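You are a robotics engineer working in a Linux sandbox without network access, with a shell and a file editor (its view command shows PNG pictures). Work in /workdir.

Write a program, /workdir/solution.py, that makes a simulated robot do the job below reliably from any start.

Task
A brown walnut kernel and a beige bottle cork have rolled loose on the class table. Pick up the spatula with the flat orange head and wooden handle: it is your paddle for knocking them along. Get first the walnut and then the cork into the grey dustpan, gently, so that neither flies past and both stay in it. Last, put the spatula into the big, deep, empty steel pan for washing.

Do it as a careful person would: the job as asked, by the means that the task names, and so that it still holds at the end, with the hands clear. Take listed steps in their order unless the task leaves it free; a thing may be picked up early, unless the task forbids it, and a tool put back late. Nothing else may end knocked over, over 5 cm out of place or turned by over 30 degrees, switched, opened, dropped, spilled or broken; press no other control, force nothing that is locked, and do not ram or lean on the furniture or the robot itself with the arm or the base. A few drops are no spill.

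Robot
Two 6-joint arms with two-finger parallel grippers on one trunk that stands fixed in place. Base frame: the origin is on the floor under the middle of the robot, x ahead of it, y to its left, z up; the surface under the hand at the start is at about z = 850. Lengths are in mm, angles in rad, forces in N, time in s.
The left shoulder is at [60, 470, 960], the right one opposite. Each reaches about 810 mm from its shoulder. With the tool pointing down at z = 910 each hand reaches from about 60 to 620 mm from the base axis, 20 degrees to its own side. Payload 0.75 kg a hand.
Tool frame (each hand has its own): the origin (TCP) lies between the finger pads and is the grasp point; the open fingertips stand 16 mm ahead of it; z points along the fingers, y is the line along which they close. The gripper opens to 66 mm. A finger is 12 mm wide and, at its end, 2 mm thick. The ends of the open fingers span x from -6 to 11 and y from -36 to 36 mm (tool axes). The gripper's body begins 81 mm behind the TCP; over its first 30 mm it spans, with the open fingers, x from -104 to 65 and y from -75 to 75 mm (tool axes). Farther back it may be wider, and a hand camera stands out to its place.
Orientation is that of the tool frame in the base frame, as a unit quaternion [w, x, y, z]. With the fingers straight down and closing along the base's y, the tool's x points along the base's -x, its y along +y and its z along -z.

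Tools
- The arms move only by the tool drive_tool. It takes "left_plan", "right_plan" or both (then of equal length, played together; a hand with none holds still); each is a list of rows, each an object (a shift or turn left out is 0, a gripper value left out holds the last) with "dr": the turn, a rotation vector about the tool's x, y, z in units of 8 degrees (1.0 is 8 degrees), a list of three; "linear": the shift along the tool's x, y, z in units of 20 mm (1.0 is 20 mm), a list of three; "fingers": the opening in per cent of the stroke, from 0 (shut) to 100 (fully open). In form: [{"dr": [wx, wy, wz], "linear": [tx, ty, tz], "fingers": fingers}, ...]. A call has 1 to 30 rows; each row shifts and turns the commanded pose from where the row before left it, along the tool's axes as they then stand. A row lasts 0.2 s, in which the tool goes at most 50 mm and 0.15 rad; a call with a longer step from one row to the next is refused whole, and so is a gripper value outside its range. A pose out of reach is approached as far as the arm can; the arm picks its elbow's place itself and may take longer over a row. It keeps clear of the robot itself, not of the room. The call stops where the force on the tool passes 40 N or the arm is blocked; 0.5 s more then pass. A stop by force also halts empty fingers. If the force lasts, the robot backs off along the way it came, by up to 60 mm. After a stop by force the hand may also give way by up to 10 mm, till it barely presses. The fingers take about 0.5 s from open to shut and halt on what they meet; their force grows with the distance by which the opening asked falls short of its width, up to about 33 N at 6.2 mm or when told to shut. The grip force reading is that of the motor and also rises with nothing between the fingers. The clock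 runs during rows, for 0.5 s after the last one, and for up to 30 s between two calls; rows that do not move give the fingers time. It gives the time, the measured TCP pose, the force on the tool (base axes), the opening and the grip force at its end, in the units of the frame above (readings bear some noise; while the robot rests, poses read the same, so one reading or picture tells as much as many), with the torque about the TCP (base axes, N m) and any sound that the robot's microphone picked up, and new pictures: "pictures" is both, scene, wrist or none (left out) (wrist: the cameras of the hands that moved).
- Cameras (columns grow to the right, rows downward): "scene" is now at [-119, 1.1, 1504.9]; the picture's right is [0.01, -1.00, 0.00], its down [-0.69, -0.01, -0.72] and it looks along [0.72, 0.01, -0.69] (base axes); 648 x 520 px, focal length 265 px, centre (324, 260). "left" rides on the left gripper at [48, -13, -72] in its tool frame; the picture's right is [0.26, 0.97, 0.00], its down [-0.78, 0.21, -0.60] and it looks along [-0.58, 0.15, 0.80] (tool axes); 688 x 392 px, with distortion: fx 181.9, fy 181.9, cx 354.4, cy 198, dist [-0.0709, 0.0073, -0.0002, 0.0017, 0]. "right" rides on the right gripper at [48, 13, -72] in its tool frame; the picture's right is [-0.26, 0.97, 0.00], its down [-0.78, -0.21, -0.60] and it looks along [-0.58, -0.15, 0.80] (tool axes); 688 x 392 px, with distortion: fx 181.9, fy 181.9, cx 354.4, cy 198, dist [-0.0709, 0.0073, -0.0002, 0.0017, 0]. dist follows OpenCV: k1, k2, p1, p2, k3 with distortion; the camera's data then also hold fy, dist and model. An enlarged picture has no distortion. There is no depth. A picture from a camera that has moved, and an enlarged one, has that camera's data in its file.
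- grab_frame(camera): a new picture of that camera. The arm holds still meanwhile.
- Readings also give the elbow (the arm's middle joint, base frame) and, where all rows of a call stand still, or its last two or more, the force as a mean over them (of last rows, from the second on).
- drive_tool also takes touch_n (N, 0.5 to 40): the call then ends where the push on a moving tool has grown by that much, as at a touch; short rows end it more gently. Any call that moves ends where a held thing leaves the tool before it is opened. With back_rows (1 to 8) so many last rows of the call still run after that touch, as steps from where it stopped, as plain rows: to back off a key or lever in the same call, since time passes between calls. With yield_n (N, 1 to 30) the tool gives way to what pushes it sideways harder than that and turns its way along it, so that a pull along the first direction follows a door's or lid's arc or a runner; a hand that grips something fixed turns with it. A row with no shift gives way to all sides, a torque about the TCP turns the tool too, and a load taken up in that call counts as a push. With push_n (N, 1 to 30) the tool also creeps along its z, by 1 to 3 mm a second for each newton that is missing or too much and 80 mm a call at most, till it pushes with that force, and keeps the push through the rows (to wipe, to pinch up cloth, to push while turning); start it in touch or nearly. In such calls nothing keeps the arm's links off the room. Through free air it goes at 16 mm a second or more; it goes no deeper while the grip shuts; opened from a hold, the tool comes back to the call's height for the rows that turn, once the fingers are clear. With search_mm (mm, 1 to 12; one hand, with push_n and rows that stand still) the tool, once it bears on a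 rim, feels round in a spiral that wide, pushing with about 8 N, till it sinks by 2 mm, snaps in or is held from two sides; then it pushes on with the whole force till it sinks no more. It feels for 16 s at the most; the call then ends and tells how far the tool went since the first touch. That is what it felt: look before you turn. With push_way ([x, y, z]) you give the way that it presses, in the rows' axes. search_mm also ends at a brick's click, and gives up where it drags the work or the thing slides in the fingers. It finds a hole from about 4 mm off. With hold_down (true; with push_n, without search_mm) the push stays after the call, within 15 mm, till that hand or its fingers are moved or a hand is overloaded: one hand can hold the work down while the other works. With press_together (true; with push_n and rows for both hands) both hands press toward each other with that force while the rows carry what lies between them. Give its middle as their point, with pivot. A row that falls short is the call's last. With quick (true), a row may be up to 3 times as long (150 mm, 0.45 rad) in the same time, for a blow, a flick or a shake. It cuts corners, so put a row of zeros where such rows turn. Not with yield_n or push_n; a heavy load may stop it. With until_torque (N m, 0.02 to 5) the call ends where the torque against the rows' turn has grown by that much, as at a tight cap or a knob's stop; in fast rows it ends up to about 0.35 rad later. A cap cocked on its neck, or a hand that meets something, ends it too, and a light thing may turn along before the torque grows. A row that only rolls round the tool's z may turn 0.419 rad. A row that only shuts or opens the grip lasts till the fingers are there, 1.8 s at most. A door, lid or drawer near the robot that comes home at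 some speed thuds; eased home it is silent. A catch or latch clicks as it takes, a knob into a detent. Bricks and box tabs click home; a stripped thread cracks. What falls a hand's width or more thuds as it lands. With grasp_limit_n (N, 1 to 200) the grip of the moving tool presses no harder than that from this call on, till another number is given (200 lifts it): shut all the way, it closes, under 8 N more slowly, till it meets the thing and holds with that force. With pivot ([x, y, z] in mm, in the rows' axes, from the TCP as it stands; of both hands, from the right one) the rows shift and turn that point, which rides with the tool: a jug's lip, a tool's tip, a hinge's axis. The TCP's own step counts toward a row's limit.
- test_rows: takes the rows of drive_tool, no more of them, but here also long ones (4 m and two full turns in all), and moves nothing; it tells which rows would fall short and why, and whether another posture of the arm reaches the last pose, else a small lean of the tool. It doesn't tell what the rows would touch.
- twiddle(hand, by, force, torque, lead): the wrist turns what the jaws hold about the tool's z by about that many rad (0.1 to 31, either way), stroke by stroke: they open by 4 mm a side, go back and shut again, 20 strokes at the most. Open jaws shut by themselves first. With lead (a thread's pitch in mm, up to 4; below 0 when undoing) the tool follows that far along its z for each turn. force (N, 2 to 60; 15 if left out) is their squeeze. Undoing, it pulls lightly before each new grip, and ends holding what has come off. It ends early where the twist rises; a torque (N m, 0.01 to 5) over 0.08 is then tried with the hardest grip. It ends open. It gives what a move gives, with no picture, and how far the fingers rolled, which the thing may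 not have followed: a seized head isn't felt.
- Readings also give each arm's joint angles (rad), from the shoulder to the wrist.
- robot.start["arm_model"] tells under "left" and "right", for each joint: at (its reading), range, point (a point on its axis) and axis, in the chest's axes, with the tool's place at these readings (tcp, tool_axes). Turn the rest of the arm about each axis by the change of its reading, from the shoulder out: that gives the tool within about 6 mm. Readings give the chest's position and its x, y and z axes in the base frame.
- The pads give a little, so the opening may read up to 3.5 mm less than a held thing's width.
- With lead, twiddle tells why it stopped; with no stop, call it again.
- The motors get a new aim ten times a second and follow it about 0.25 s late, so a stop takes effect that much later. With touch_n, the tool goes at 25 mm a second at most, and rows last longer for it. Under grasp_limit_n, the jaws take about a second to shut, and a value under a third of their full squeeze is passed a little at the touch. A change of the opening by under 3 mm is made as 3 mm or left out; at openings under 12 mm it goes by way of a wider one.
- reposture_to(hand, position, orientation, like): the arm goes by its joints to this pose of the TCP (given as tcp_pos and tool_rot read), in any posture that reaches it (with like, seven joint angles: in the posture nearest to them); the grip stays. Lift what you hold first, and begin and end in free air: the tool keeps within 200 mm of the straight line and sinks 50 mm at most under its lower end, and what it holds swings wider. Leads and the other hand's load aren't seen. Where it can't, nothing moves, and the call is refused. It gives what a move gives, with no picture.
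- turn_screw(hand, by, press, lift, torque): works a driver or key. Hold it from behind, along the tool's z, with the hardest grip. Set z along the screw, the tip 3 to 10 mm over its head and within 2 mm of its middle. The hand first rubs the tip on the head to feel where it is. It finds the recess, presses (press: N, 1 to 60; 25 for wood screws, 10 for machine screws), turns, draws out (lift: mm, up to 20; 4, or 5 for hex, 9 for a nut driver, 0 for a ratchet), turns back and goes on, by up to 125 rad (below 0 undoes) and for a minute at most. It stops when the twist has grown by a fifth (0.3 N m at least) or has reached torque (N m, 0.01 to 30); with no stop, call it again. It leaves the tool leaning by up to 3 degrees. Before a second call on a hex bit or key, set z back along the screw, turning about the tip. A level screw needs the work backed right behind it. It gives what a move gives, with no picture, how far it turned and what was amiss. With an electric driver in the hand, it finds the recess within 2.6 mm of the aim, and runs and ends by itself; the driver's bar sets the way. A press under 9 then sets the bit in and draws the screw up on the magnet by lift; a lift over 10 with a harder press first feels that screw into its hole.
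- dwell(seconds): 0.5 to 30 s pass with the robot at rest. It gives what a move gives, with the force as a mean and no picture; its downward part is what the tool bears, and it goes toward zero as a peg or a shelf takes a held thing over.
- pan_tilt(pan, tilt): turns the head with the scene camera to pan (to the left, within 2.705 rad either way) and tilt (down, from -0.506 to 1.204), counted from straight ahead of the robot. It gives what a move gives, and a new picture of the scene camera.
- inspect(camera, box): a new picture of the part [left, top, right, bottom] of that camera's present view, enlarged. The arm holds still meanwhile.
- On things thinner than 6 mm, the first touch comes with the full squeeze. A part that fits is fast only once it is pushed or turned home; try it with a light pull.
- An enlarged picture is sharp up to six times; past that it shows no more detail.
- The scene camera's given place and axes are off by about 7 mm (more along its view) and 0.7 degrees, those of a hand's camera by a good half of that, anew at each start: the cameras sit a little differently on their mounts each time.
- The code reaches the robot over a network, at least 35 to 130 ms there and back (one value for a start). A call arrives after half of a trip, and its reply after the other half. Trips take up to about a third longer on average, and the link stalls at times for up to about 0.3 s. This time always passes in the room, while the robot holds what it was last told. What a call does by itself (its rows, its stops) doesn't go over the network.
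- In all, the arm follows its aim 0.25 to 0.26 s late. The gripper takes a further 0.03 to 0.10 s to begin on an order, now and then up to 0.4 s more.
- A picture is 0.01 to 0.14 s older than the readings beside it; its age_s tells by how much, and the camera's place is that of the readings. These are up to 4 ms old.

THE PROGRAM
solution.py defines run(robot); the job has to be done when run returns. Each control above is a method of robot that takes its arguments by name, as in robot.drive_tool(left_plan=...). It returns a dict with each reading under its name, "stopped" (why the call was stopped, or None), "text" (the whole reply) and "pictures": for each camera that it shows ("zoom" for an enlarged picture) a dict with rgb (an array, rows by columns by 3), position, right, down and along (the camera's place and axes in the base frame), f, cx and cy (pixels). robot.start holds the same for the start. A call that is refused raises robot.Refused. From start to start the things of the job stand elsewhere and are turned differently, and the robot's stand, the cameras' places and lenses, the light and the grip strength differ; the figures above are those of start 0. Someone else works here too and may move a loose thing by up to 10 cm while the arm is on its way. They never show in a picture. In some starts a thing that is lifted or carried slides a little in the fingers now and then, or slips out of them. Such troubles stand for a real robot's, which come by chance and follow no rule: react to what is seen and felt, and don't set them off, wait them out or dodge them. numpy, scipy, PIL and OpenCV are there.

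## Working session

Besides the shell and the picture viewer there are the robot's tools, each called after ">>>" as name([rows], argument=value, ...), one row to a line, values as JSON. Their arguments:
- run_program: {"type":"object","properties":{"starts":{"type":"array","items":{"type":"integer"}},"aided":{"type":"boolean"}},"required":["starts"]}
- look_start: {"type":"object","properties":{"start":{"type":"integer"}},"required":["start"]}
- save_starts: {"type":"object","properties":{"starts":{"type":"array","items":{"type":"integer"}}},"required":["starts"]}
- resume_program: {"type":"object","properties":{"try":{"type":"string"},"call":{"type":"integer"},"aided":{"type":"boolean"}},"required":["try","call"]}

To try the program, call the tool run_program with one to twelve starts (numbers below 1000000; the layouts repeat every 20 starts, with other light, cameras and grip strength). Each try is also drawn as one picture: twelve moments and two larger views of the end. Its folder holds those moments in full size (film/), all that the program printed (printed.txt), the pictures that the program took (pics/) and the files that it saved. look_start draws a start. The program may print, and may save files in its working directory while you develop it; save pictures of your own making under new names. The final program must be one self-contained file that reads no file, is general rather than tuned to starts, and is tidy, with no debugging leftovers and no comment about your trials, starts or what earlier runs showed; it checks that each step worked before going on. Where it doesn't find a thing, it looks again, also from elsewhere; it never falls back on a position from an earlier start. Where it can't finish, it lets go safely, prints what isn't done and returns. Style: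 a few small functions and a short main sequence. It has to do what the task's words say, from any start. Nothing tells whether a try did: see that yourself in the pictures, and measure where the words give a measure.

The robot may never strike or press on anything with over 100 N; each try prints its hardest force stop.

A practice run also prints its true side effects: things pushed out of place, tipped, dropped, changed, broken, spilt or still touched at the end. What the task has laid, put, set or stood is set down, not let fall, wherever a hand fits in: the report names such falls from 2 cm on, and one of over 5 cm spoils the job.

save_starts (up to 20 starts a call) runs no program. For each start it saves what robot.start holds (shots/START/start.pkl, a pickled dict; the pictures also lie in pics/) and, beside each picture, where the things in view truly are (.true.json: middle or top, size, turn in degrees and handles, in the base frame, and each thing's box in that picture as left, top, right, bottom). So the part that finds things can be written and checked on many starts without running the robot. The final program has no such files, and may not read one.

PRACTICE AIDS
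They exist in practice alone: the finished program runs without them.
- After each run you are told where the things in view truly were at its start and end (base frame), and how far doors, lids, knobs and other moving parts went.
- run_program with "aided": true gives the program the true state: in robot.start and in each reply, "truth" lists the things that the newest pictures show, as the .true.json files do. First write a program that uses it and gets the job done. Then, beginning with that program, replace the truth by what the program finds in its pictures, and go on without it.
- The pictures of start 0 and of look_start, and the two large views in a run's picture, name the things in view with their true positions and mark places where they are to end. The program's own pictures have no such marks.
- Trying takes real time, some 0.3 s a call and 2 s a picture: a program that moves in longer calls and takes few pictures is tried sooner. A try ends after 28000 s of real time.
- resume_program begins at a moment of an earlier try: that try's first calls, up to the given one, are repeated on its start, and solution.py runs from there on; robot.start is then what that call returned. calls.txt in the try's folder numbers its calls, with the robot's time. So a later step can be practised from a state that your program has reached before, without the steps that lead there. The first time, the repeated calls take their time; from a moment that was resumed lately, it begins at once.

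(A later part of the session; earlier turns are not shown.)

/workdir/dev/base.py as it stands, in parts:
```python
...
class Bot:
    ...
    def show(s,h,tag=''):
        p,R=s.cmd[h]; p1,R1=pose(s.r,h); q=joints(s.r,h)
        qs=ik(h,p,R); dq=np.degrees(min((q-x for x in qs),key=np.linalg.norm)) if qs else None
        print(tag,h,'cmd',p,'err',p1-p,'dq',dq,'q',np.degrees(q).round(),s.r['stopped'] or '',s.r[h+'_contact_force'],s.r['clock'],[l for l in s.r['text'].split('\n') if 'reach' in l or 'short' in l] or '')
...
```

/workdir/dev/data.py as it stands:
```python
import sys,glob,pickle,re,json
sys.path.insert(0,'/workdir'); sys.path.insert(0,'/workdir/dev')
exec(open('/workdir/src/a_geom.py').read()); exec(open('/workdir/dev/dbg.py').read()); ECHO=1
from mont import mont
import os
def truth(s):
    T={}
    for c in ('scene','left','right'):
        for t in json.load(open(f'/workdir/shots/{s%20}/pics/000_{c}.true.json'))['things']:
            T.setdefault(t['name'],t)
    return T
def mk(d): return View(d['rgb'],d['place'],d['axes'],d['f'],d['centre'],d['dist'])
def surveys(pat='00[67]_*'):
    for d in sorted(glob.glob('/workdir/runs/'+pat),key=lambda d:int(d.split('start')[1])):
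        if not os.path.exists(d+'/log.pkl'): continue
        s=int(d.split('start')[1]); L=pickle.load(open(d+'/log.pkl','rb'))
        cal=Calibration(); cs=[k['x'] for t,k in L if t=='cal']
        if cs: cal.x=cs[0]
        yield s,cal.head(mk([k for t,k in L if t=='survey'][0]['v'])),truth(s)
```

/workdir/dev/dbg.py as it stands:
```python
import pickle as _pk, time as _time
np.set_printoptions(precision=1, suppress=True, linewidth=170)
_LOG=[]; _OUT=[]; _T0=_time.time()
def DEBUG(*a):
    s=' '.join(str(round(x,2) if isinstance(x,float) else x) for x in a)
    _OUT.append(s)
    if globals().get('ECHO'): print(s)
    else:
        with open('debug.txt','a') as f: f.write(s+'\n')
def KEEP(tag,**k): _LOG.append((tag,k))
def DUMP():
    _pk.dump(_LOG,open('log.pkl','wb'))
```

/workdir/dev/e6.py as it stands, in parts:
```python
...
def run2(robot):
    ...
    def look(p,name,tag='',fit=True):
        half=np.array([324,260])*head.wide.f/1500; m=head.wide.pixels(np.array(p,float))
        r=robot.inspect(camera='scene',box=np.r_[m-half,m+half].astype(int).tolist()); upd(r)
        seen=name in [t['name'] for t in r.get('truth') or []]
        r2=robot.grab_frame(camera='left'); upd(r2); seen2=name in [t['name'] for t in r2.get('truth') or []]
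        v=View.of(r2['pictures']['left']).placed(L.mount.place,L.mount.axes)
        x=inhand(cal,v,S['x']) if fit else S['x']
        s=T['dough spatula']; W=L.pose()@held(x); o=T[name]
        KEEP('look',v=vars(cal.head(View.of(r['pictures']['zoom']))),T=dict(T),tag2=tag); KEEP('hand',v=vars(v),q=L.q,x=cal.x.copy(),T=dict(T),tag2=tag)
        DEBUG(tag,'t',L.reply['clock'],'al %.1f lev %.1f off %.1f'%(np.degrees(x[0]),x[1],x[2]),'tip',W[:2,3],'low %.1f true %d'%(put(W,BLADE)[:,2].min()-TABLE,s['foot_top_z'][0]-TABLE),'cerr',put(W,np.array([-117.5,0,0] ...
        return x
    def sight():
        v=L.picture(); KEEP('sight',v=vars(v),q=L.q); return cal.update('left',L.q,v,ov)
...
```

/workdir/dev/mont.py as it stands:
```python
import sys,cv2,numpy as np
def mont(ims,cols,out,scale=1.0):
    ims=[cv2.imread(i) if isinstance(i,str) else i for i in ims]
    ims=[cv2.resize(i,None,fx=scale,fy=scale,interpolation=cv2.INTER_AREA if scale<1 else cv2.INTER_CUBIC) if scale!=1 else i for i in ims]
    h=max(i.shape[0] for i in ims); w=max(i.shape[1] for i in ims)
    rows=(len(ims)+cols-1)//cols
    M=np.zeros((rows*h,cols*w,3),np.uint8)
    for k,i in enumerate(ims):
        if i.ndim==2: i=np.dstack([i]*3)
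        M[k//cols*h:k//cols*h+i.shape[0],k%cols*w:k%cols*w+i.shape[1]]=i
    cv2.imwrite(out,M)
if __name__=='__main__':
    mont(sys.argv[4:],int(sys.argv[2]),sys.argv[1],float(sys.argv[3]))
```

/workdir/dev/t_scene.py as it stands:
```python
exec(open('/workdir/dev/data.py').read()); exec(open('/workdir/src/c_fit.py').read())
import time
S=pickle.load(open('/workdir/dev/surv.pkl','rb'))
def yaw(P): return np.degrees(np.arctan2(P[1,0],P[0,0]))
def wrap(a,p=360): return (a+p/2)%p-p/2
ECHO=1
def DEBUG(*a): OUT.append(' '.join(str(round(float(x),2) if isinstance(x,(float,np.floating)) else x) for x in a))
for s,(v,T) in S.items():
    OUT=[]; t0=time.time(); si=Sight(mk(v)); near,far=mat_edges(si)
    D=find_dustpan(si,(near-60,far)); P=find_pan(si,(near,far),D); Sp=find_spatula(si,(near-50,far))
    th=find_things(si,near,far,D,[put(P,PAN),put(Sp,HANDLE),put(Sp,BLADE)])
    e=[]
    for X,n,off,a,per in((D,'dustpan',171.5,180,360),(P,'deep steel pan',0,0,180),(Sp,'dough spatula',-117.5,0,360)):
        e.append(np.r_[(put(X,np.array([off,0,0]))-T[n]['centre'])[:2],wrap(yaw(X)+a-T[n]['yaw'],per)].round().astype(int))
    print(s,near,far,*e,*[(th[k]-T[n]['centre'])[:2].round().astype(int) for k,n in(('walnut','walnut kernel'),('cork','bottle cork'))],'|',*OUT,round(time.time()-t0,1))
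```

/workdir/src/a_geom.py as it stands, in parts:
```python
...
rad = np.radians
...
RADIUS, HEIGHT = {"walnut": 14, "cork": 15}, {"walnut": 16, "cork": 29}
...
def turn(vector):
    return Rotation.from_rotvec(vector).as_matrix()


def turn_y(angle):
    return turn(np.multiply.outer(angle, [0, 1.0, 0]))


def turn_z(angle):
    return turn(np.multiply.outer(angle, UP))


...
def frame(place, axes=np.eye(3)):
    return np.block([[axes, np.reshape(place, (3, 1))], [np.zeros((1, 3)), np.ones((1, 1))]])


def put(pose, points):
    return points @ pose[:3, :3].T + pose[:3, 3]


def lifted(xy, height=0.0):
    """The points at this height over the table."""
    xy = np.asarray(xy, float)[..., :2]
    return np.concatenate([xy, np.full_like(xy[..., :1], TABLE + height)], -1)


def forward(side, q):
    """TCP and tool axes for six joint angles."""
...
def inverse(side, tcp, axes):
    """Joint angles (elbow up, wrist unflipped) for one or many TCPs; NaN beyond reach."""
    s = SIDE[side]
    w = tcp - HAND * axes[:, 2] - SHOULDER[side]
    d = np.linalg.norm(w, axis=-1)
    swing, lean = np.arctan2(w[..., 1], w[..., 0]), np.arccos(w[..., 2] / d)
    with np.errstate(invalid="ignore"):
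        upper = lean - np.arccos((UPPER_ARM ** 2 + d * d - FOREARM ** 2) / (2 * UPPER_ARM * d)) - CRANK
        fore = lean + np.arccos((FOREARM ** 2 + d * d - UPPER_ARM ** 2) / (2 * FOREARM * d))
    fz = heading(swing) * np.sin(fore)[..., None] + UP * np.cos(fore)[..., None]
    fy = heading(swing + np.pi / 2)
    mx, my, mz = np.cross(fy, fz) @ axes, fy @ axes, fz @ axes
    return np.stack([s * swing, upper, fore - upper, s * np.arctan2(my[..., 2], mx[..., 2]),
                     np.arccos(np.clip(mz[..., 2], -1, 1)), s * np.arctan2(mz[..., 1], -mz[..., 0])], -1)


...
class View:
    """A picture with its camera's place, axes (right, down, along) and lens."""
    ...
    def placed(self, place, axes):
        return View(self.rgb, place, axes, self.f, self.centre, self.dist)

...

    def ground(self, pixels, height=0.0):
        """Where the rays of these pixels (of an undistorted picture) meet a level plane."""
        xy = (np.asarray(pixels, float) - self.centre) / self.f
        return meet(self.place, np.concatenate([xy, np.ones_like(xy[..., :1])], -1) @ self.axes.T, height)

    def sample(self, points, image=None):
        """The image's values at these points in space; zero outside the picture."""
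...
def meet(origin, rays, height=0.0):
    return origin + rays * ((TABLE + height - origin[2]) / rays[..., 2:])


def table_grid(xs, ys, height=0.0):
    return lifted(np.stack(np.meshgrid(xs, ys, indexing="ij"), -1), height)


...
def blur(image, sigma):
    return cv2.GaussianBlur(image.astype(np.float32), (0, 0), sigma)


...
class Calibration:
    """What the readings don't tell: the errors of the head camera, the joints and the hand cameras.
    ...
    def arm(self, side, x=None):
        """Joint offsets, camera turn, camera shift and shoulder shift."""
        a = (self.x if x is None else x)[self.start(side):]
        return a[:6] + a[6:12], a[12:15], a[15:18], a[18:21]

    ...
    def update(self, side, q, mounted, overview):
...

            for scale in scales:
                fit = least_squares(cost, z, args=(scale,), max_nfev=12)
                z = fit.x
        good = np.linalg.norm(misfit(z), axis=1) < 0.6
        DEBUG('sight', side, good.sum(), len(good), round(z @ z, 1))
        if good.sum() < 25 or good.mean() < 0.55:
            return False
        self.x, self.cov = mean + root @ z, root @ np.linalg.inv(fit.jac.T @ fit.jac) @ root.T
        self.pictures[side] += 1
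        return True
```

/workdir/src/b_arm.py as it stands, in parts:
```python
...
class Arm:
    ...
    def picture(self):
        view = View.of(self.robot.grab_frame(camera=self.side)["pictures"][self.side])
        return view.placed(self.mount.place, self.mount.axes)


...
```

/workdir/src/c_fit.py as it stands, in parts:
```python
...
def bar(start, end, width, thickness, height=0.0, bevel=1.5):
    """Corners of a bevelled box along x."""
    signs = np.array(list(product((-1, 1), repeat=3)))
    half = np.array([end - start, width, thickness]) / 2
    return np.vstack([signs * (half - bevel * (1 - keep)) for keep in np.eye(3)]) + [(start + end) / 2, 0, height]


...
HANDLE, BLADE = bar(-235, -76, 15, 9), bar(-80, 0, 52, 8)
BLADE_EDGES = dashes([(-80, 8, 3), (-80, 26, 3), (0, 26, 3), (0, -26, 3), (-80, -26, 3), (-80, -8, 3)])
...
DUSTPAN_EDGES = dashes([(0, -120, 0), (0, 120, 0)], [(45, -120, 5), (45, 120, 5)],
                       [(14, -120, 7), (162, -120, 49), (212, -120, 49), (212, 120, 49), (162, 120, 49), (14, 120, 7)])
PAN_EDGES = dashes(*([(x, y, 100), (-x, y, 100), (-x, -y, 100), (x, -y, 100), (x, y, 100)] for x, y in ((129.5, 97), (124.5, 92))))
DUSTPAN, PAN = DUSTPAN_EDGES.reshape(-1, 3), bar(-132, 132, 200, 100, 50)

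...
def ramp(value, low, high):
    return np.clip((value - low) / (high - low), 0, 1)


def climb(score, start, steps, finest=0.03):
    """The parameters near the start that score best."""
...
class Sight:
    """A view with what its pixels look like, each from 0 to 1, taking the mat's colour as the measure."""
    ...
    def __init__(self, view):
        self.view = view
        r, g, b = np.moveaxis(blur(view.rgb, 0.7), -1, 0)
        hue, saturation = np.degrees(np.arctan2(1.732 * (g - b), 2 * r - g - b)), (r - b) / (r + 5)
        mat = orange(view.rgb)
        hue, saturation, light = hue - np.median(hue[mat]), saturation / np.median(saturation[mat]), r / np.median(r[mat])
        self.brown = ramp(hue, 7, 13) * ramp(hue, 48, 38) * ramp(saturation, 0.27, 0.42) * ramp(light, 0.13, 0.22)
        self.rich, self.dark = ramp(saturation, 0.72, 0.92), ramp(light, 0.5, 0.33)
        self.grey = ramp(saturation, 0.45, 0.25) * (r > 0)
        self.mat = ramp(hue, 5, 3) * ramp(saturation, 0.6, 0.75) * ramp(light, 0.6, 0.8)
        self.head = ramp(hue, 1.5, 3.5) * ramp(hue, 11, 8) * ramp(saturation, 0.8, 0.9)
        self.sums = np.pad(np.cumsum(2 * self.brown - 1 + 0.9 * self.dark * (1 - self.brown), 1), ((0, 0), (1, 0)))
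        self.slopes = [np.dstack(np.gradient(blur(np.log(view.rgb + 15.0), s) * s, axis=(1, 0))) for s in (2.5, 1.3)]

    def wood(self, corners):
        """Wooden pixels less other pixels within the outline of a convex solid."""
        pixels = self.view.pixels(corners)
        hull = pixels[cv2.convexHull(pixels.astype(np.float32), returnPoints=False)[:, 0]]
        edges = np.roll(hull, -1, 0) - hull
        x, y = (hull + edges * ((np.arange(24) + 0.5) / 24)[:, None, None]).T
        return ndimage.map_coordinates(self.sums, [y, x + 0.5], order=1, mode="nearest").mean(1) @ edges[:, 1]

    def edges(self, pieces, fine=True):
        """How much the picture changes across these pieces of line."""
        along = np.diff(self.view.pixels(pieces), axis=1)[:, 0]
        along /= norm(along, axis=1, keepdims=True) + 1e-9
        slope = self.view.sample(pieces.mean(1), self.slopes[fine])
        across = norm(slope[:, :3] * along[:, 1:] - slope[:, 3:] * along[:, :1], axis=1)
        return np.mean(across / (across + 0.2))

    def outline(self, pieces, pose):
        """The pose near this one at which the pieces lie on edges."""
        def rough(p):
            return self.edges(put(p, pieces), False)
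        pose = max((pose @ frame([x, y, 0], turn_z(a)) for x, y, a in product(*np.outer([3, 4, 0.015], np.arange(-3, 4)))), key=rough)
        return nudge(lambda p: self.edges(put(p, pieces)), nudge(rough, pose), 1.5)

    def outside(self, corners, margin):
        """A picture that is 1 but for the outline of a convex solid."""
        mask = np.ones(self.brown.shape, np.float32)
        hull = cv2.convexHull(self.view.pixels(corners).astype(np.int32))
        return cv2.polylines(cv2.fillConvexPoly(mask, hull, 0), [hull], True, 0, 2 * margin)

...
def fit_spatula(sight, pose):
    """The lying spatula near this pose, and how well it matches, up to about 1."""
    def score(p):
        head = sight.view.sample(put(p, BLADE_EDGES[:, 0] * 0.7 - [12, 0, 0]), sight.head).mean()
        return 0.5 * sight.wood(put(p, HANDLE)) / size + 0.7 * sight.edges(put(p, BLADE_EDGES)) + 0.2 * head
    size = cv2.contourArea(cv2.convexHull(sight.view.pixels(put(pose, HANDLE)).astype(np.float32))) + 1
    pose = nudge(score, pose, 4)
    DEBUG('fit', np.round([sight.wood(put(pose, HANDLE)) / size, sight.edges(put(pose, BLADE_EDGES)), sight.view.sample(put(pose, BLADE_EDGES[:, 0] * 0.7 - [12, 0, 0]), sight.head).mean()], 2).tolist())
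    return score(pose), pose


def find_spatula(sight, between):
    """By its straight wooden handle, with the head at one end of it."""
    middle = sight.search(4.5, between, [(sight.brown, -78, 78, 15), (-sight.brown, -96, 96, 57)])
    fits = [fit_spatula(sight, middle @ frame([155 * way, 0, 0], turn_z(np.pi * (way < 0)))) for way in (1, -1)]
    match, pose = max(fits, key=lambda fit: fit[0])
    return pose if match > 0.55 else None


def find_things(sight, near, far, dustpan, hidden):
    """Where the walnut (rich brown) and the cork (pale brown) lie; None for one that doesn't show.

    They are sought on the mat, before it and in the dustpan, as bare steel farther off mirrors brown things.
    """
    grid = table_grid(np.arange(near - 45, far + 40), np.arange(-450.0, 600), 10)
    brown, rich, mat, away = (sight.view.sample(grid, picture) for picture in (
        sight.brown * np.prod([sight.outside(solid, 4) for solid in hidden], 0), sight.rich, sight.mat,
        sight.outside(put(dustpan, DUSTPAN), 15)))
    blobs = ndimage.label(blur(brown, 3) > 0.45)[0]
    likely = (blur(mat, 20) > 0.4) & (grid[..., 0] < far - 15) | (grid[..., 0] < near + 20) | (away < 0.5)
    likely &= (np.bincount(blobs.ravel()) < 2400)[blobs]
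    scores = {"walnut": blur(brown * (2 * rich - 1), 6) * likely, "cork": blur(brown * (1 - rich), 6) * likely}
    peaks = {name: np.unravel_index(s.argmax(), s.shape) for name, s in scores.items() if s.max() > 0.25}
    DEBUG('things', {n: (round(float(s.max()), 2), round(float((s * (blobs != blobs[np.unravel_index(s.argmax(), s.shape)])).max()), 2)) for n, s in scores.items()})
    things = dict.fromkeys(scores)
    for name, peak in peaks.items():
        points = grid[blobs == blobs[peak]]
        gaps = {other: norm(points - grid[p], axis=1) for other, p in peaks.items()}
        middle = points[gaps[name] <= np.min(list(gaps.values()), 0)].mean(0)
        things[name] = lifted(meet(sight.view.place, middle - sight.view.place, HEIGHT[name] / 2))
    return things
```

```bash
cd /workdir && cat > /tmp/v4.py <<'E'
exec(open('/workdir/dev/data.py').read()); exec(open('/workdir/src/c_fit.py').read())
S=pickle.load(open('/workdir/dev/surv.pkl','rb'))
ims=[]
for s in (27,35,31,24):
    v=mk(S[s][0]); si=Sight(v); g=table_grid(np.arange(920,200,-1.25),np.arange(600,-450,-1.25))
    ims.append(v.sample(g)[...,::-1].copy()); b=v.sample(g,si.brown); r=v.sample(g,si.rich)
    ims.append((np.dstack([v.sample(g,si.mat)*0.4,b*(1-r),b*r])*255).astype(np.uint8))
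mont(ims,2,'v/a.png',0.8)
E
python3 /tmp/v4.py
```

```text
(no output)
```

View /workdir/v/a.png

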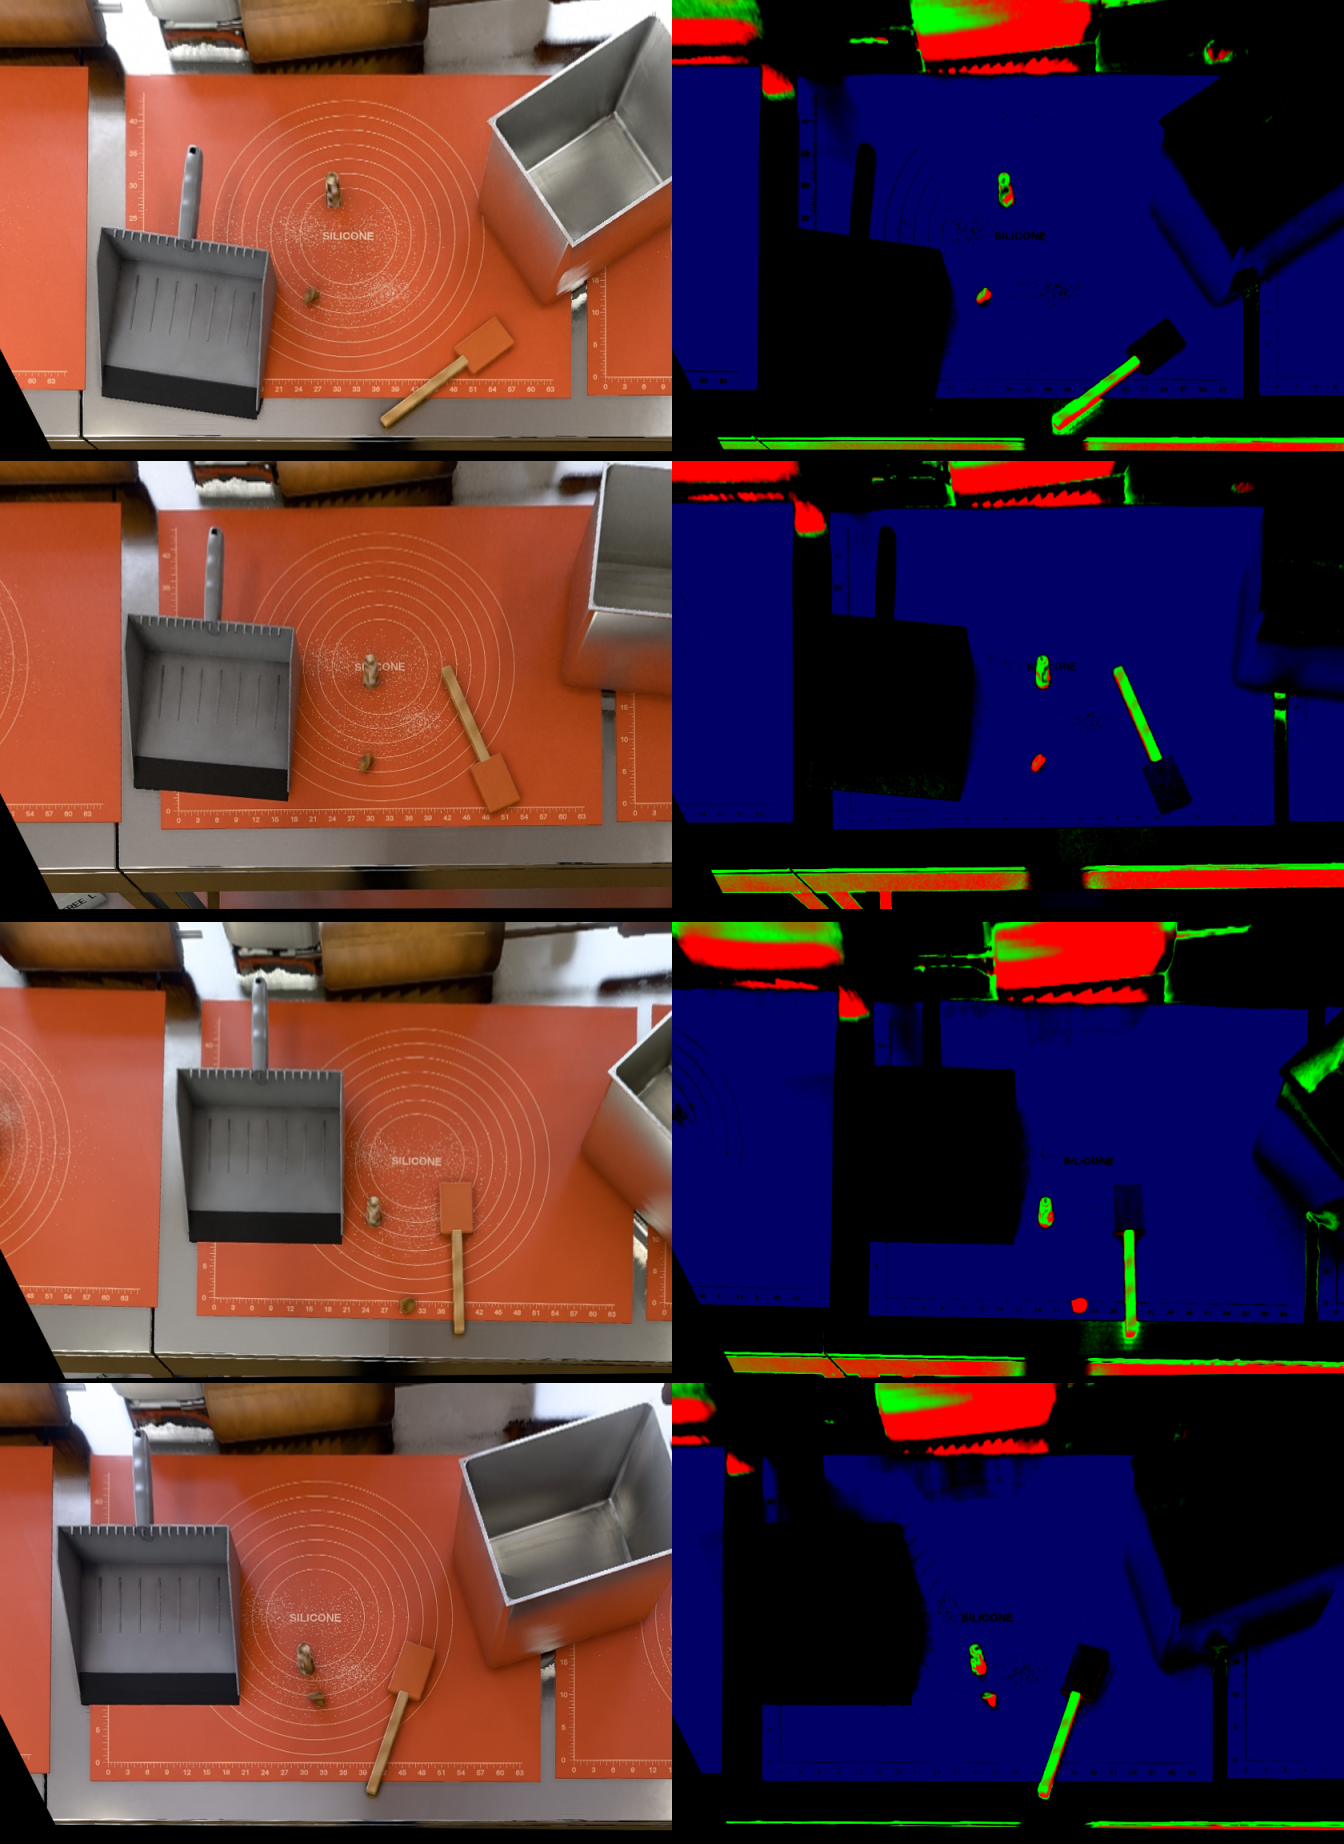

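```bash
cd /workdir && python3 - <<'E'
s=open('/workdir/src/c_fit.py').read()
s=s.replace("self.mat = ramp(hue, 5, 3) * ramp(saturation, 0.6, 0.75) * ramp(light, 0.6, 0.8)","self.mat = ramp(hue, 6, 3) * ramp(saturation, 0.5, 0.7) * ramp(light, 0.55, 0.7)")
a=s.index('def find_things'); 
s=s[:a]+'''def find_things(sight, near, far, dustpan, hidden):
    """Where the walnut (small, rich brown) and the cork (pale brown) lie; None for one that doesn't show.

    Bare steel mirrors brown things, so a patch counts less if neither mat nor dustpan lies around it.
    """
    grid = table_grid(np.arange(near - 45, far + 20), np.arange(-450.0, 600), 10)
    free = np.prod([sight.outside(solid, 4) for solid in hidden], 0)
    ground = np.maximum(sight.mat, 1 - free * sight.outside(put(dustpan, DUSTPAN), 8))
    brown, rich, ground = (sight.view.sample(grid, picture) for picture in (sight.brown * free, sight.rich, ground))
    patches, count = ndimage.label(blur(brown, 3) > 0.45)
    rings = ndimage.maximum_filter(patches, 19) * (ndimage.maximum_filter(patches, 7) == 0)
    things, numbers = {"walnut": None, "cork": None}, np.arange(1, count + 1)
    if count:
        area, richness = ndimage.sum(patches > 0, patches, numbers), ndimage.mean(rich, patches, numbers)
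        bare = np.nan_to_num(1 - ndimage.mean(np.maximum(ground, 0.4 * (grid[..., 0] < near)), rings, numbers), nan=1)
        for name, usual_area, usual_richness in (("cork", 900, 0.3), ("walnut", 390, 0.85)):
            misfit = norm([np.log(area / usual_area) / 0.3, (richness - usual_richness) / 0.15, bare / 0.2], axis=0)
            DEBUG('things', name, [(int(area[k]), round(float(richness[k]), 2), round(float(bare[k]), 2), round(float(misfit[k]), 1)) for k in np.argsort(misfit)[:3]])
            if misfit.min() < 3.6:
                patch, area[misfit.argmin()] = patches == misfit.argmin() + 1, 1
                things[name] = lifted(meet(sight.view.place, grid[patch].mean(0) - sight.view.place, HEIGHT[name] / 2))
        if things["walnut"] is None and things["cork"] is not None and patch.sum() > 1050:
            things["walnut"] = lifted(grid.reshape(-1, 3)[blur(patch * (rich - 0.5), 6).argmax()])
    return things
'''
s=s.replace('''    match, pose = max(fits, key=lambda fit: fit[0])''','''    match, pose = max(fits, key=lambda fit: fit[0])''')
s=s.replace("return 0.5 * sight.wood(put(p, HANDLE)) / size + 0.7 * sight.edges(put(p, BLADE_EDGES)) + 0.2 * head","return 0.4 * sight.wood(put(p, HANDLE)) / size + 0.6 * sight.edges(put(p, BLADE_EDGES)) + 0.3 * head")
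open('/workdir/src/c_fit.py','w').write(s)
E
python3 dev/t_scene.py 2>&1| sed 's/fit \[[^]]*\]//g; s/dustpan 0.*pan 0...//; s/things//g'
```

```text
20 294.0 796.0 [-4 -4  1] [-6 -4  0] [ 0 -5  0] [-7 -4] [-5 -4] |     cork [(744, 0.29, 0.03, 0.7), (1622, 0.91, 0.69, 5.7), (265, 0.98, 0.1, 6.1)]  walnut [(265, 0.98, 0.1, 1.6), (168, 1.0, 0.78, 4.9), (843, 0.97, 1.0, 5.7)] 1.8
21 246.0 750.0 [-3 -7  1] [-1 -3  0] [ 1 -7  1] [-7 -6] [-4 -5] |     cork [(776, 0.27, 0.01, 0.5), (410, 1.0, 0.0, 5.3), (756, 1.0, 0.63, 5.6)]  walnut [(410, 1.0, 0.0, 1.0), (338, 1.0, 0.68, 3.6), (756, 1.0, 0.63, 4.0)] 1.8
22 248.0 742.0 [-3 -4  0] [-7  7  0] [1 3 0] [-8  0] [-7  0] |    cork [(712, 0.19, 0.03, 1.1), (412, 0.98, 0.0, 5.2), (669, 1.0, 0.59, 5.6)]  walnut [(412, 0.98, 0.0, 0.9), (417, 1.0, 0.52, 2.8), (669, 1.0, 0.59, 3.6)] 1.7
23 302.0 808.0 [ 6 -1 -1] [-1 -4  0] [ 2 -3 -1] [-1  1] [ 3 -2] |     cork [(760, 0.39, 0.01, 0.8), (584, 0.29, 0.31, 2.1), (1442, 1.0, 0.35, 5.2)]  walnut [(383, 0.99, 0.01, 0.9), (584, 0.29, 0.31, 4.2), (1442, 1.0, 0.35, 4.8)] 1.6
24 298.0 808.0 [2 9 0] [ 3 -5  0] [3 2 0] [-2  3] [-1  4] |     cork [(814, 0.41, 0.03, 0.8), (254, 0.75, 0.07, 5.2), (758, 1.0, 0.53, 5.4)]  walnut [(254, 0.75, 0.07, 1.6), (758, 1.0, 0.53, 3.6), (789, 0.94, 0.75, 4.5)] 1.6
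25 352.0 856.0 [ 3 -2 -1] [ 4 -6  0] [ 8 -2  1] [-1  0] [2 0] |     cork [(859, 0.27, 0.0, 0.3), (384, 0.99, 0.0, 5.4), (1696, 0.95, 0.78, 6.2)]  walnut [(384, 0.99, 0.0, 0.9), (370, 1.0, 0.6, 3.2), (140, 1.0, 0.67, 4.9)] 1.9
26 248.0 750.0 [  4 -13  -1] [-6 -6 -1] [ 2 -6  0] [  3 -11] [ -2 -11] |     cork [(774, 0.27, 0.02, 0.6), (538, 1.0, 0.32, 5.2), (402, 0.98, 0.0, 5.3)]  walnut [(402, 0.98, 0.0, 0.9), (538, 1.0, 0.32, 2.2), (268, 1.0, 0.38, 2.5)] 2.1
27 298.0 804.0 [0 5 0] [ 2 -5  0] [3 1 0] [-2  4] [1 2] |     cork [(794, 0.34, 0.01, 0.5), (523, 0.15, 0.24, 2.4), (328, 0.67, 0.04, 4.2)]  walnut [(328, 0.67, 0.04, 1.3), (1104, 1.0, 0.58, 4.6), (523, 0.15, 0.24, 4.9)] 1.9
28 396.0 898.0 [-1 -7 -1] [-7 -2 -1] [ 1 -3  0] [-4 -6] [-4 -5] |     cork [(879, 0.39, 0.0, 0.6), (1281, 0.65, 0.84, 4.9), (485, 1.0, 0.0, 5.1)]  walnut [(485, 1.0, 0.0, 1.2), (1566, 1.0, 0.19, 4.8), (91, 1.0, 0.53, 5.6)] 1.9
29 256.0 752.0 [ 5 -6  0] [6 5 0] [9 1 0] [ 6 -3] [ 4 -1] |     cork [(729, 0.23, 0.0, 0.8), (546, 0.31, 0.63, 3.6), (323, 0.88, 0.0, 5.2)]  walnut [(323, 0.88, 0.0, 0.7), (973, 1.0, 0.53, 4.2), (546, 0.31, 0.63, 4.9)] 1.6
30 300.0 796.0 [ 1 -8  0] [-5 -4  0] [ 3 -2 -1] [-5 -5] [-4 -4] |     cork [(920, 0.26, 0.05, 0.4), (552, 0.84, 0.28, 4.2), (1475, 1.0, 0.33, 5.2)]  walnut [(552, 0.84, 0.28, 1.8), (1475, 1.0, 0.33, 4.8), (101, 1.0, 0.32, 4.9)] 1.7
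31 298.0 796.0 [  2 -10  -1] [-10   0  -2] [ 1 -1 -1] [-3 -3] [-3 -3] |     cork [(870, 0.29, 0.0, 0.1), (255, 0.04, 0.42, 5.0), (449, 1.0, 0.02, 5.2)]  walnut [(449, 1.0, 0.02, 1.1), (1216, 1.0, 0.45, 4.5), (108, 1.0, 0.78, 5.9)] 1.5
32 300.0 790.0 [-1 -6  0] [-9  9  0] [4 5 0] [ 1 -3] [-8  1] |    cork [(754, 0.28, 0.03, 0.6), (398, 0.94, 0.01, 5.1), (1389, 1.0, 0.52, 5.5)]  walnut [(398, 0.94, 0.01, 0.6), (1389, 1.0, 0.52, 5.1), (104, 1.0, 0.54, 5.3)] 1.4
33 254.0 752.0 [ 1 -5  0] [ 6 -3  0] [12 -3  0] [ 4 -3] [ 2 -4] |    cork [(580, 0.31, 0.06, 1.5), (872, 1.0, 0.55, 5.4), (287, 0.93, 0.01, 5.7)]  walnut [(287, 0.93, 0.01, 1.2), (872, 1.0, 0.55, 4.0), (1230, 0.97, 0.77, 5.5)] 1.5
34 302.0 800.0 [ 3 -7  0] [0 0 0] [ 7 -3  0] [-1 -3] [-1 -4] |     cork [(931, 0.22, 0.05, 0.6), (864, 1.0, 0.52, 5.3), (1179, 0.86, 0.77, 5.4)]  walnut [(330, 0.99, 0.38, 2.2), (864, 1.0, 0.52, 3.8), (1179, 0.86, 0.77, 5.3)] 1.8
35 346.0 850.0 [-4  1  1] [6 7 1] [4 2 0] [-5  4] [-4  4] |     cork [(876, 0.19, 0.02, 0.7), (354, 0.92, 0.0, 5.2), (214, 0.0, 0.44, 5.6)]  walnut [(354, 0.92, 0.0, 0.6), (401, 1.0, 0.69, 3.6), (616, 1.0, 0.71, 4.0)] 1.9
36 248.0 750.0 [ 1 -4  0] [-3  1  0] [ 2 -2  0] [-4 -4] [-1  0] |     cork [(743, 0.28, 0.0, 0.6), (454, 0.99, 0.0, 5.1), (566, 1.0, 0.46, 5.4)]  walnut [(454, 0.99, 0.0, 1.0), (398, 1.0, 0.48, 2.6), (566, 1.0, 0.46, 2.8)] 1.8
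37 300.0 794.0 [-1 -7  1] [-5  6  0] [3 0 0] [-5 -3] [-3  0] |     cork [(668, 0.26, 0.07, 1.1), (413, 0.99, 0.0, 5.3), (943, 0.98, 0.79, 6.0)]  walnut [(413, 0.99, 0.0, 1.0), (943, 0.98, 0.79, 5.0), (1167, 0.91, 1.0, 6.2)] 1.8
38 254.0 750.0 [ 3 -2  0] [3 5 0] [8 1 0] [0 1] [2 0] |    cork [(655, 0.26, 0.0, 1.1), (1224, 0.93, 0.71, 5.6), (220, 0.76, 0.01, 5.6)]  walnut [(220, 0.76, 0.01, 2.0), (1224, 0.93, 0.71, 5.2), (1091, 0.92, 1.0, 6.1)] 1.7
39 346.0 846.0 [-4 -5  0] [-5 -4  0] [-2 -3  0] [-9 -2] [-6 -1] |     cork [(811, 0.38, 0.02, 0.7), (414, 1.0, 0.0, 5.3), (1820, 0.74, 0.87, 5.7)]  walnut [(414, 1.0, 0.0, 1.0), (293, 1.0, 0.67, 3.6), (141, 1.0, 0.72, 5.1)] 1.5
```

```bash
cd /workdir && python3 - <<'E'
s=open('/workdir/src/c_fit.py').read()
s=s.replace("DUSTPAN, PAN = DUSTPAN_EDGES.reshape(-1, 3), bar(-132, 132, 200, 100, 50)","DUSTPAN, PAN = np.vstack([*DUSTPAN_EDGES, bar(0, 212, 240, 4, 2)]), bar(-132, 132, 200, 100, 50)")
s=s.replace('''    grid = table_grid(np.arange(near - 45, far + 20), np.arange(-450.0, 600), 10)
    free = np.prod([sight.outside(solid, 4) for solid in hidden], 0)
    ground = np.maximum(sight.mat, 1 - free * sight.outside(put(dustpan, DUSTPAN), 8))
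    brown, rich, ground = (sight.view.sample(grid, picture) for picture in (sight.brown * free, sight.rich, ground))
''','''    grid = table_grid(np.arange(near - 45, far + 20), np.arange(-450.0, 600), 10)
    brown = sight.view.sample(grid, sight.brown * np.prod([sight.outside(solid, 6) for solid in hidden], 0))
    rich = sight.view.sample(grid, sight.rich)
    ground = sight.view.sample(grid, np.maximum(sight.mat, 1 - sight.outside(put(dustpan, DUSTPAN), 12)))
    ground = np.maximum(ground, 0.65 * (grid[..., 0] < near)) * (grid[..., 0] < far - 25)
''')
s=s.replace("ndimage.mean(np.maximum(ground, 0.4 * (grid[..., 0] < near)), rings, numbers)","ndimage.mean(ground, rings, numbers)").replace("bare / 0.2]","bare / 0.15]")
s+='''

# How the spatula sits in the hand: its angle to the fingers, the length from their pads to the head's front edge,
# and small offsets across, sideways and askew.
PAD = np.array([6.0, 0, 12])


def seated(angle, lever, across=-1.5, sideways=0.0, askew=0.0):
    """The spatula's pose in the tool frame."""
    axes = turn_y(-np.pi / 2 - angle) @ turn_z(askew)
    return frame(PAD + axes @ [lever, sideways, across], axes)


def find_seat(view, seat):
    """Measure the seat in a hand camera's view (given in the tool frame); also tells how well the handle matches."""
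    straight = View(None, view.place, view.axes, 260, np.array([200.0, 330]))
    straight.rgb = view.sample(view.place + straight.rays(np.stack(np.meshgrid(np.arange(400), np.arange(480)), -1)))
    sight = Sight(straight)
    parts = (1, bar(-235, -170, 15, 9)), (3, bar(-170, -76, 15, 9)), (30, bar(-110, -76, 8, 9, bevel=0))

    def score(x):
        doubt = (x - [x[0], seat[1], -1.5, 0, 0]) / [1, 1.5, 0.6, 0.3, 0.017]
        return sum(weight * sight.wood(put(seated(*x), part)) for weight, part in parts) - doubt @ doubt

    starts = [[angle, seat[1], -1.5, 0, 0] for angle in rad(np.arange(10, 100, 2))]
    x = max((climb(score, x0, [0.04, 3, 1, 1, 0.02]) for x0 in sorted(starts, key=score)[-2:]), key=score)
    handle = put(seated(*x), parts[1][1])
    return x, sight.wood(handle) / sight.area(handle)
'''
s=s.replace('''    def wood(self, corners):
        """Wooden pixels less other pixels within the outline of a convex solid."""
        pixels = self.view.pixels(corners)
        hull = pixels[cv2.convexHull(pixels.astype(np.float32), returnPoints=False)[:, 0]]
''','''    def hull(self, corners):
        """The outline of a convex solid in the picture."""
        return cv2.convexHull(self.view.pixels(corners).astype(np.float32))[:, 0]

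    def area(self, corners):
        return cv2.contourArea(self.hull(corners)) + 1

    def wood(self, corners):
        """Wooden pixels less other pixels within the outline."""
        hull = self.hull(corners)
''')
s=s.replace('''        mask = np.ones(self.brown.shape, np.float32)
        hull = cv2.convexHull(self.view.pixels(corners).astype(np.int32))
''','''        mask, hull = np.ones(self.brown.shape, np.float32), self.hull(corners).astype(np.int32)
''')
s=s.replace("size = cv2.contourArea(cv2.convexHull(sight.view.pixels(put(pose, HANDLE)).astype(np.float32))) + 1","size = sight.area(put(pose, HANDLE))")
open('/workdir/src/c_fit.py','w').write(s)
s=open('/workdir/src/a_geom.py').read()
s=s.replace('''    def ground(self, pixels, height=0.0):
        """Where the rays of these pixels (of an undistorted picture) meet a level plane."""
        xy = (np.asarray(pixels, float) - self.centre) / self.f
        return meet(self.place, np.concatenate([xy, np.ones_like(xy[..., :1])], -1) @ self.axes.T, height)
''','''    def rays(self, columns, rows):
        """The ray of each pixel of an undistorted picture of this size."""
        xy = (np.stack(np.meshgrid(np.arange(columns), np.arange(rows)), -1) - self.centre) / self.f
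        return np.concatenate([xy, np.ones_like(xy[..., :1])], -1) @ self.axes.T
''').replace("np.linalg.norm","norm").replace("np.linalg.inv","inv")
open('/workdir/src/a_geom.py','w').write(s)
s=open('/workdir/src/c_fit.py').read()
s=s.replace("straight.rays(np.stack(np.meshgrid(np.arange(400), np.arange(480)), -1))","straight.rays(400, 480)")
open('/workdir/src/c_fit.py','w').write(s)
E
python3 dev/t_scene.py 2>&1| sed 's/fit \[[^]]*\]//g; s/dustpan 0.*pan 0...//; s/things//g' | cut -c1-250 | head -20
cat > dev/t_seat.py <<'E'
exec(open('/workdir/dev/data.py').read()); exec(open('/workdir/src/c_fit.py').read())
for s in (49,69,89,109):
    H=[k for t,k in pickle.load(open(f'/workdir/runs/009_start{s}/log.pkl','rb')) if t=='hand']
    cal=Calibration(); out=[]
    for i,k in enumerate(H):
        if k['tag2'] not in('shut','down','hover','after') : continue
        cal.x=k['x']; m=mk(k['v']); off,tilt,shift,base=cal.arm('left')
        x,q=find_seat(m.placed(m.place+shift,turn(tilt)@m.axes),np.array([rad(47),190,-1.5,0,0]))
        tcp,ax=forward('left',k['q']+off); P=frame(tcp+base,ax)@seated(*x); t=k['T']['dough spatula']
        out.append('%s a%.1f l%.0f o%.1f q%.2f z%.1f'%(k['tag2'][0],np.degrees(x[0]),x[1],x[2],q,put(P,bar(-80,0,52,8,0,0))[:,2].min()-t['foot_top_z'][0]))
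    print(s,' | '.join(out))
E
python3 dev/t_seat.py
```

```text
20 294.0 796.0 [-4 -4  1] [-6 -4  0] [ 0 -5  0] [-7 -4] [-5 -4] |     cork [(744, 0.29, 0.03, 0.7), (265, 0.98, 0.1, 6.1), (1622, 0.91, 0.81, 7.0)]  walnut [(265, 0.98, 0.1, 1.7), (843, 0.97, 1.0, 7.2), (1622, 0.91, 0.81, 7.2)] 2.1
21 246.0 750.0 [-3 -7  1] [-1 -3  0] [ 1 -7  1] [-7 -6] [-4 -5] |     cork [(776, 0.27, 0.01, 0.5), (410, 1.0, 0.0, 5.3), (2126, 0.92, 0.77, 7.2)]  walnut [(410, 1.0, 0.0, 1.0), (338, 1.0, 1.0, 6.8), (756, 1.0, 1.0, 7.1)] 1.7
22 248.0 742.0 [-3 -4  0] [-7  7  0] [1 3 0] [-8  0] [-7  0] |    cork [(712, 0.19, 0.03, 1.1), (412, 0.98, 0.0, 5.2), (1676, 0.91, 0.81, 7.1)]  walnut [(412, 0.98, 0.0, 0.9), (417, 1.0, 1.0, 6.7), (669, 1.0, 1.0, 7.0)] 1.8
23 302.0 808.0 [ 6 -1 -1] [-1 -4  0] [ 2 -3 -1] [-1  1] [ 3 -2] |     cork [(760, 0.39, 0.01, 0.8), (383, 0.99, 0.01, 5.4), (1243, 0.79, 1.0, 7.5)]  walnut [(383, 0.99, 0.01, 0.9), (1518, 0.97, 0.9, 7.6), (1243, 0.79, 1.0, 7.7)] 1.7
24 298.0 808.0 [2 9 0] [ 3 -5  0] [3 2 0] [-2  3] [-1  4] |     cork [(814, 0.41, 0.03, 0.8), (254, 0.75, 0.07, 5.2), (789, 0.94, 0.85, 7.1)]  walnut [(254, 0.75, 0.07, 1.6), (789, 0.94, 0.85, 6.2), (758, 1.0, 1.0, 7.1)] 1.9
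25 352.0 856.0 [ 3 -2 -1] [ 4 -6  0] [ 8 -2  1] [-1  0] [2 0] |     cork [(859, 0.27, 0.0, 0.3), (384, 0.99, 0.0, 5.4), (1696, 0.95, 0.86, 7.5)]  walnut [(384, 0.99, 0.0, 0.9), (370, 1.0, 1.0, 6.7), (140, 1.0, 1.0, 7.6)] 1.7
26 248.0 750.0 [  4 -13  -1] [-6 -6 -1] [ 2 -6  0] [  3 -11] [ -2 -11] |     cork [(774, 0.27, 0.02, 0.6), (402, 0.98, 0.0, 5.3), (1923, 0.97, 0.85, 7.7)]  walnut [(402, 0.98, 0.0, 0.9), (538, 1.0, 1.0, 6.8), (268, 1.0, 1.0, 6.9)] 2.0
27 298.0 804.0 [0 5 0] [ 2 -5  0] [3 1 0] [-2  4] [1 2] |     cork [(794, 0.34, 0.01, 0.5), (328, 0.67, 0.04, 4.2), (362, 0.0, 0.35, 4.3)]  walnut [(328, 0.67, 0.04, 1.4), (362, 0.0, 0.35, 6.1), (231, 0.62, 1.0, 7.1)] 1.8
28 396.0 898.0 [-1 -7 -1] [-7 -2 -1] [ 1 -3  0] [-4 -6] [-4 -5] |     cork [(879, 0.39, 0.0, 0.6), (485, 1.0, 0.0, 5.1), (1269, 0.65, 1.0, 7.2)]  walnut [(485, 1.0, 0.0, 1.2), (1899, 0.94, 0.86, 7.8), (1269, 0.65, 1.0, 7.9)] 1.8
29 256.0 752.0 [ 5 -6  0] [6 5 0] [9 1 0] [ 6 -3] [ 4 -1] |     cork [(729, 0.23, 0.0, 0.8), (323, 0.88, 0.0, 5.2), (502, 0.32, 1.0, 6.9)]  walnut [(323, 0.88, 0.0, 0.7), (973, 1.0, 1.0, 7.4), (502, 0.32, 1.0, 7.6)] 1.9
30 300.0 796.0 [ 1 -8  0] [-5 -4  0] [ 3 -2 -1] [-5 -5] [-4 -4] |     cork [(920, 0.26, 0.05, 0.4), (552, 0.84, 0.17, 4.1), (2483, 0.86, 0.79, 7.3)]  walnut [(552, 0.84, 0.17, 1.6), (1459, 0.85, 1.0, 8.0), (1475, 1.0, 1.0, 8.1)] 1.8
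31 298.0 796.0 [  2 -10  -1] [-10   0  -2] [ 1 -1 -1] [-3 -3] [-3 -3] |     cork [(870, 0.29, 0.0, 0.1), (449, 1.0, 0.02, 5.2), (180, 0.0, 0.35, 6.2)]  walnut [(449, 1.0, 0.02, 1.1), (180, 0.0, 0.35, 6.6), (1592, 0.91, 0.88, 7.5)] 1.9
32 300.0 790.0 [-1 -6  0] [-9  9  0] [4 5 0] [ 1 -3] [-8  1] |    cork [(754, 0.28, 0.03, 0.6), (398, 0.94, 0.01, 5.1), (1437, 0.89, 0.86, 7.1)]  walnut [(398, 0.94, 0.01, 0.6), (1437, 0.89, 0.86, 7.2), (1079, 0.99, 1.0, 7.5)] 1.9
33 254.0 752.0 [ 1 -5  0] [ 6 -3  0] [12 -3  0] [ 4 -3] [ 2 -4] |    cork [(580, 0.31, 0.06, 1.5), (287, 0.93, 0.01, 5.7), (1230, 0.97, 0.88, 7.4)]  walnut [(287, 0.93, 0.01, 1.2), (1230, 0.97, 0.88, 7.0), (872, 1.0, 1.0, 7.3)] 1.6
34 302.0 800.0 [ 3 -7  0] [0 0 0] [ 7 -3  0] [-1 -3] [-1 -4] |     cork [(931, 0.22, 0.05, 0.6), (330, 0.99, 0.31, 6.1), (1179, 0.86, 0.89, 7.0)]  walnut [(330, 0.99, 0.31, 2.3), (1179, 0.86, 0.89, 7.0), (864, 1.0, 1.0, 7.2)] 1.8
35 346.0 850.0 [-4  1  1] [6 7 1] [4 2 0] [-5  4] [-4  4] |     cork [(876, 0.19, 0.02, 0.7), (354, 0.92, 0.0, 5.2), (214, 0.0, 0.44, 6.0)]  walnut [(354, 0.92, 0.0, 0.6), (214, 0.0, 0.44, 6.7), (401, 1.0, 1.0, 6.7)] 1.9
36 248.0 750.0 [ 1 -4  0] [-3  1  0] [ 2 -2  0] [-4 -4] [-1  0] |     cork [(743, 0.28, 0.0, 0.6), (454, 0.99, 0.0, 5.1), (1061, 0.97, 0.91, 7.6)]  walnut [(454, 0.99, 0.0, 1.0), (398, 1.0, 1.0, 6.7), (566, 1.0, 1.0, 6.9)] 1.8
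37 300.0 794.0 [-1 -7  1] [-5  6  0] [3 0 0] [-5 -3] [-3  0] |     cork [(668, 0.26, 0.07, 1.1), (413, 0.99, 0.0, 5.3), (943, 0.98, 0.89, 7.5)]  walnut [(413, 0.99, 0.0, 1.0), (943, 0.98, 0.89, 6.7), (1167, 0.91, 1.0, 7.6)] 2.0
38 254.0 750.0 [ 3 -2  0] [3 5 0] [8 1 0] [0 1] [2 0] |    cork [(655, 0.26, 0.0, 1.1), (220, 0.76, 0.01, 5.6), (1224, 0.93, 0.84, 7.1)]  walnut [(220, 0.76, 0.01, 2.0), (1224, 0.93, 0.84, 6.8), (1091, 0.92, 1.0, 7.5)] 1.6
39 346.0 846.0 [-4 -5  0] [-5 -4  0] [-2 -3  0] [-9 -2] [-6 -1] |     cork [(811, 0.38, 0.02, 0.7), (414, 1.0, 0.0, 5.3), (181, 0.0, 0.52, 6.7)]  walnut [(414, 1.0, 0.0, 1.0), (293, 1.0, 1.0, 6.8), (181, 0.0, 0.52, 7.1)] 1.9Traceback (most recent call last):
  File "/workdir/dev/t_seat.py", line 8, in <module>
    x,q=find_seat(m.placed(m.place+shift,turn(tilt)@m.axes),np.array([rad(47),190,-1.5,0,0]))
        ~~~~~~~~~^^^^^^^^^^^^^^^^^^^^^^^^^^^^^^^^^^^^^^^^^^^^^^^^^^^^^^^^^^^^^^^^^^^^^^^^^^^^
  File "<string>", line 216, in find_seat
  File "<string>", line 212, in score
TypeError: unsupported operand type(s) for -: 'list' and 'list'
```

```bash
cd /workdir && sed -i 's/starts = \[\[angle, seat\[1\], -1.5, 0, 0\] for angle/starts = [np.array([angle, seat[1], -1.5, 0, 0]) for angle/' src/c_fit.py && python3 dev/t_seat.py
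```

```text
49 s a48.6 l196 o-5.4 q0.85 z-5.1 | h a48.6 l194 o-4.2 q0.96 z0.2 | d a48.4 l195 o-4.3 q0.95 z-1.9 | a a39.0 l191 o-2.6 q0.95 z3.4 | h a40.2 l193 o-2.8 q0.96 z1.9 | d a39.8 l191 o-2.1 q0.95 z3.1 | a a42.4 l193 o-2.3 q0.99 z0.3 | h a41.0 l193 o-4.0 q0.96 z0.1 | d a49.9 l191 o-4.3 q0.96 z-1.4 | a a31.4 l187 o-4.9 q0.64 z2.4 | h a32.4 l188 o-4.2 q0.96 z1.6 | d a32.3 l188 o-4.0 q0.97 z-0.5 | a a32.2 l187 o-4.1 q0.97 z0.9
69 s a49.6 l197 o-6.7 q0.87 z-3.6 | h a48.7 l195 o-5.5 q0.93 z2.3 | d a47.3 l195 o-6.1 q0.92 z3.7 | a a47.5 l175 o-9.9 q0.96 z17.5 | h a45.1 l193 o-4.5 q0.89 z1.3 | d a45.0 l193 o-4.5 q0.89 z0.3 | a a54.4 l193 o-3.9 q0.96 z-0.0 | h a55.3 l193 o-5.7 q0.92 z1.1 | d a58.2 l164 o-3.9 q0.94 z-6.6 | a a49.0 l162 o-0.6 q0.94 z-0.7 | h a58.5 l154 o-10.3 q0.97 z-3.2 | d a56.3 l156 o-7.5 q0.99 z-5.9
89 s a49.4 l191 o-4.2 q0.87 z-2.5 | h a45.1 l191 o-4.1 q0.91 z-2.4 | d a45.1 l191 o-4.2 q0.91 z-2.8 | a a44.6 l190 o-4.0 q0.91 z-3.0 | h a65.1 l147 o-21.0 q0.80 z50.6 | d a54.4 l88 o-14.0 q0.06 z77.6 | a a43.8 l190 o-4.1 q0.57 z-6.6 | h a43.9 l191 o-4.2 q0.90 z-3.6 | d a43.9 l191 o-4.1 q0.91 z-4.0 | a a44.0 l190 o-3.5 q0.88 z-1.2 | h a62.1 l148 o-19.6 q0.86 z46.7 | d a88.3 l77 o17.7 q0.11 z153.7 | a a43.8 l191 o-4.1 q0.63 z-6.2
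109 s a49.3 l194 o-3.5 q0.94 z-2.7 | h a48.0 l193 o-3.8 q0.93 z1.2 | d a47.2 l193 o-4.3 q0.91 z0.9 | a a48.6 l192 o-2.4 q0.93 z1.2 | h a48.2 l183 o0.2 q0.34 z4.0 | d a46.9 l180 o3.6 q0.73 z4.1 | a a39.5 l195 o-10.0 q-0.11 z-36.0 | h a46.4 l192 o-3.8 q0.76 z3.7 | d a46.1 l193 o-4.9 q0.74 z3.0 | a a48.6 l191 o-1.6 q0.92 z3.2 | h a48.3 l186 o0.4 q0.57 z1.1 | d a47.7 l177 o3.2 q0.73 z5.3 | a a38.9 l195 o-10.1 q-0.11 z-40.0
```

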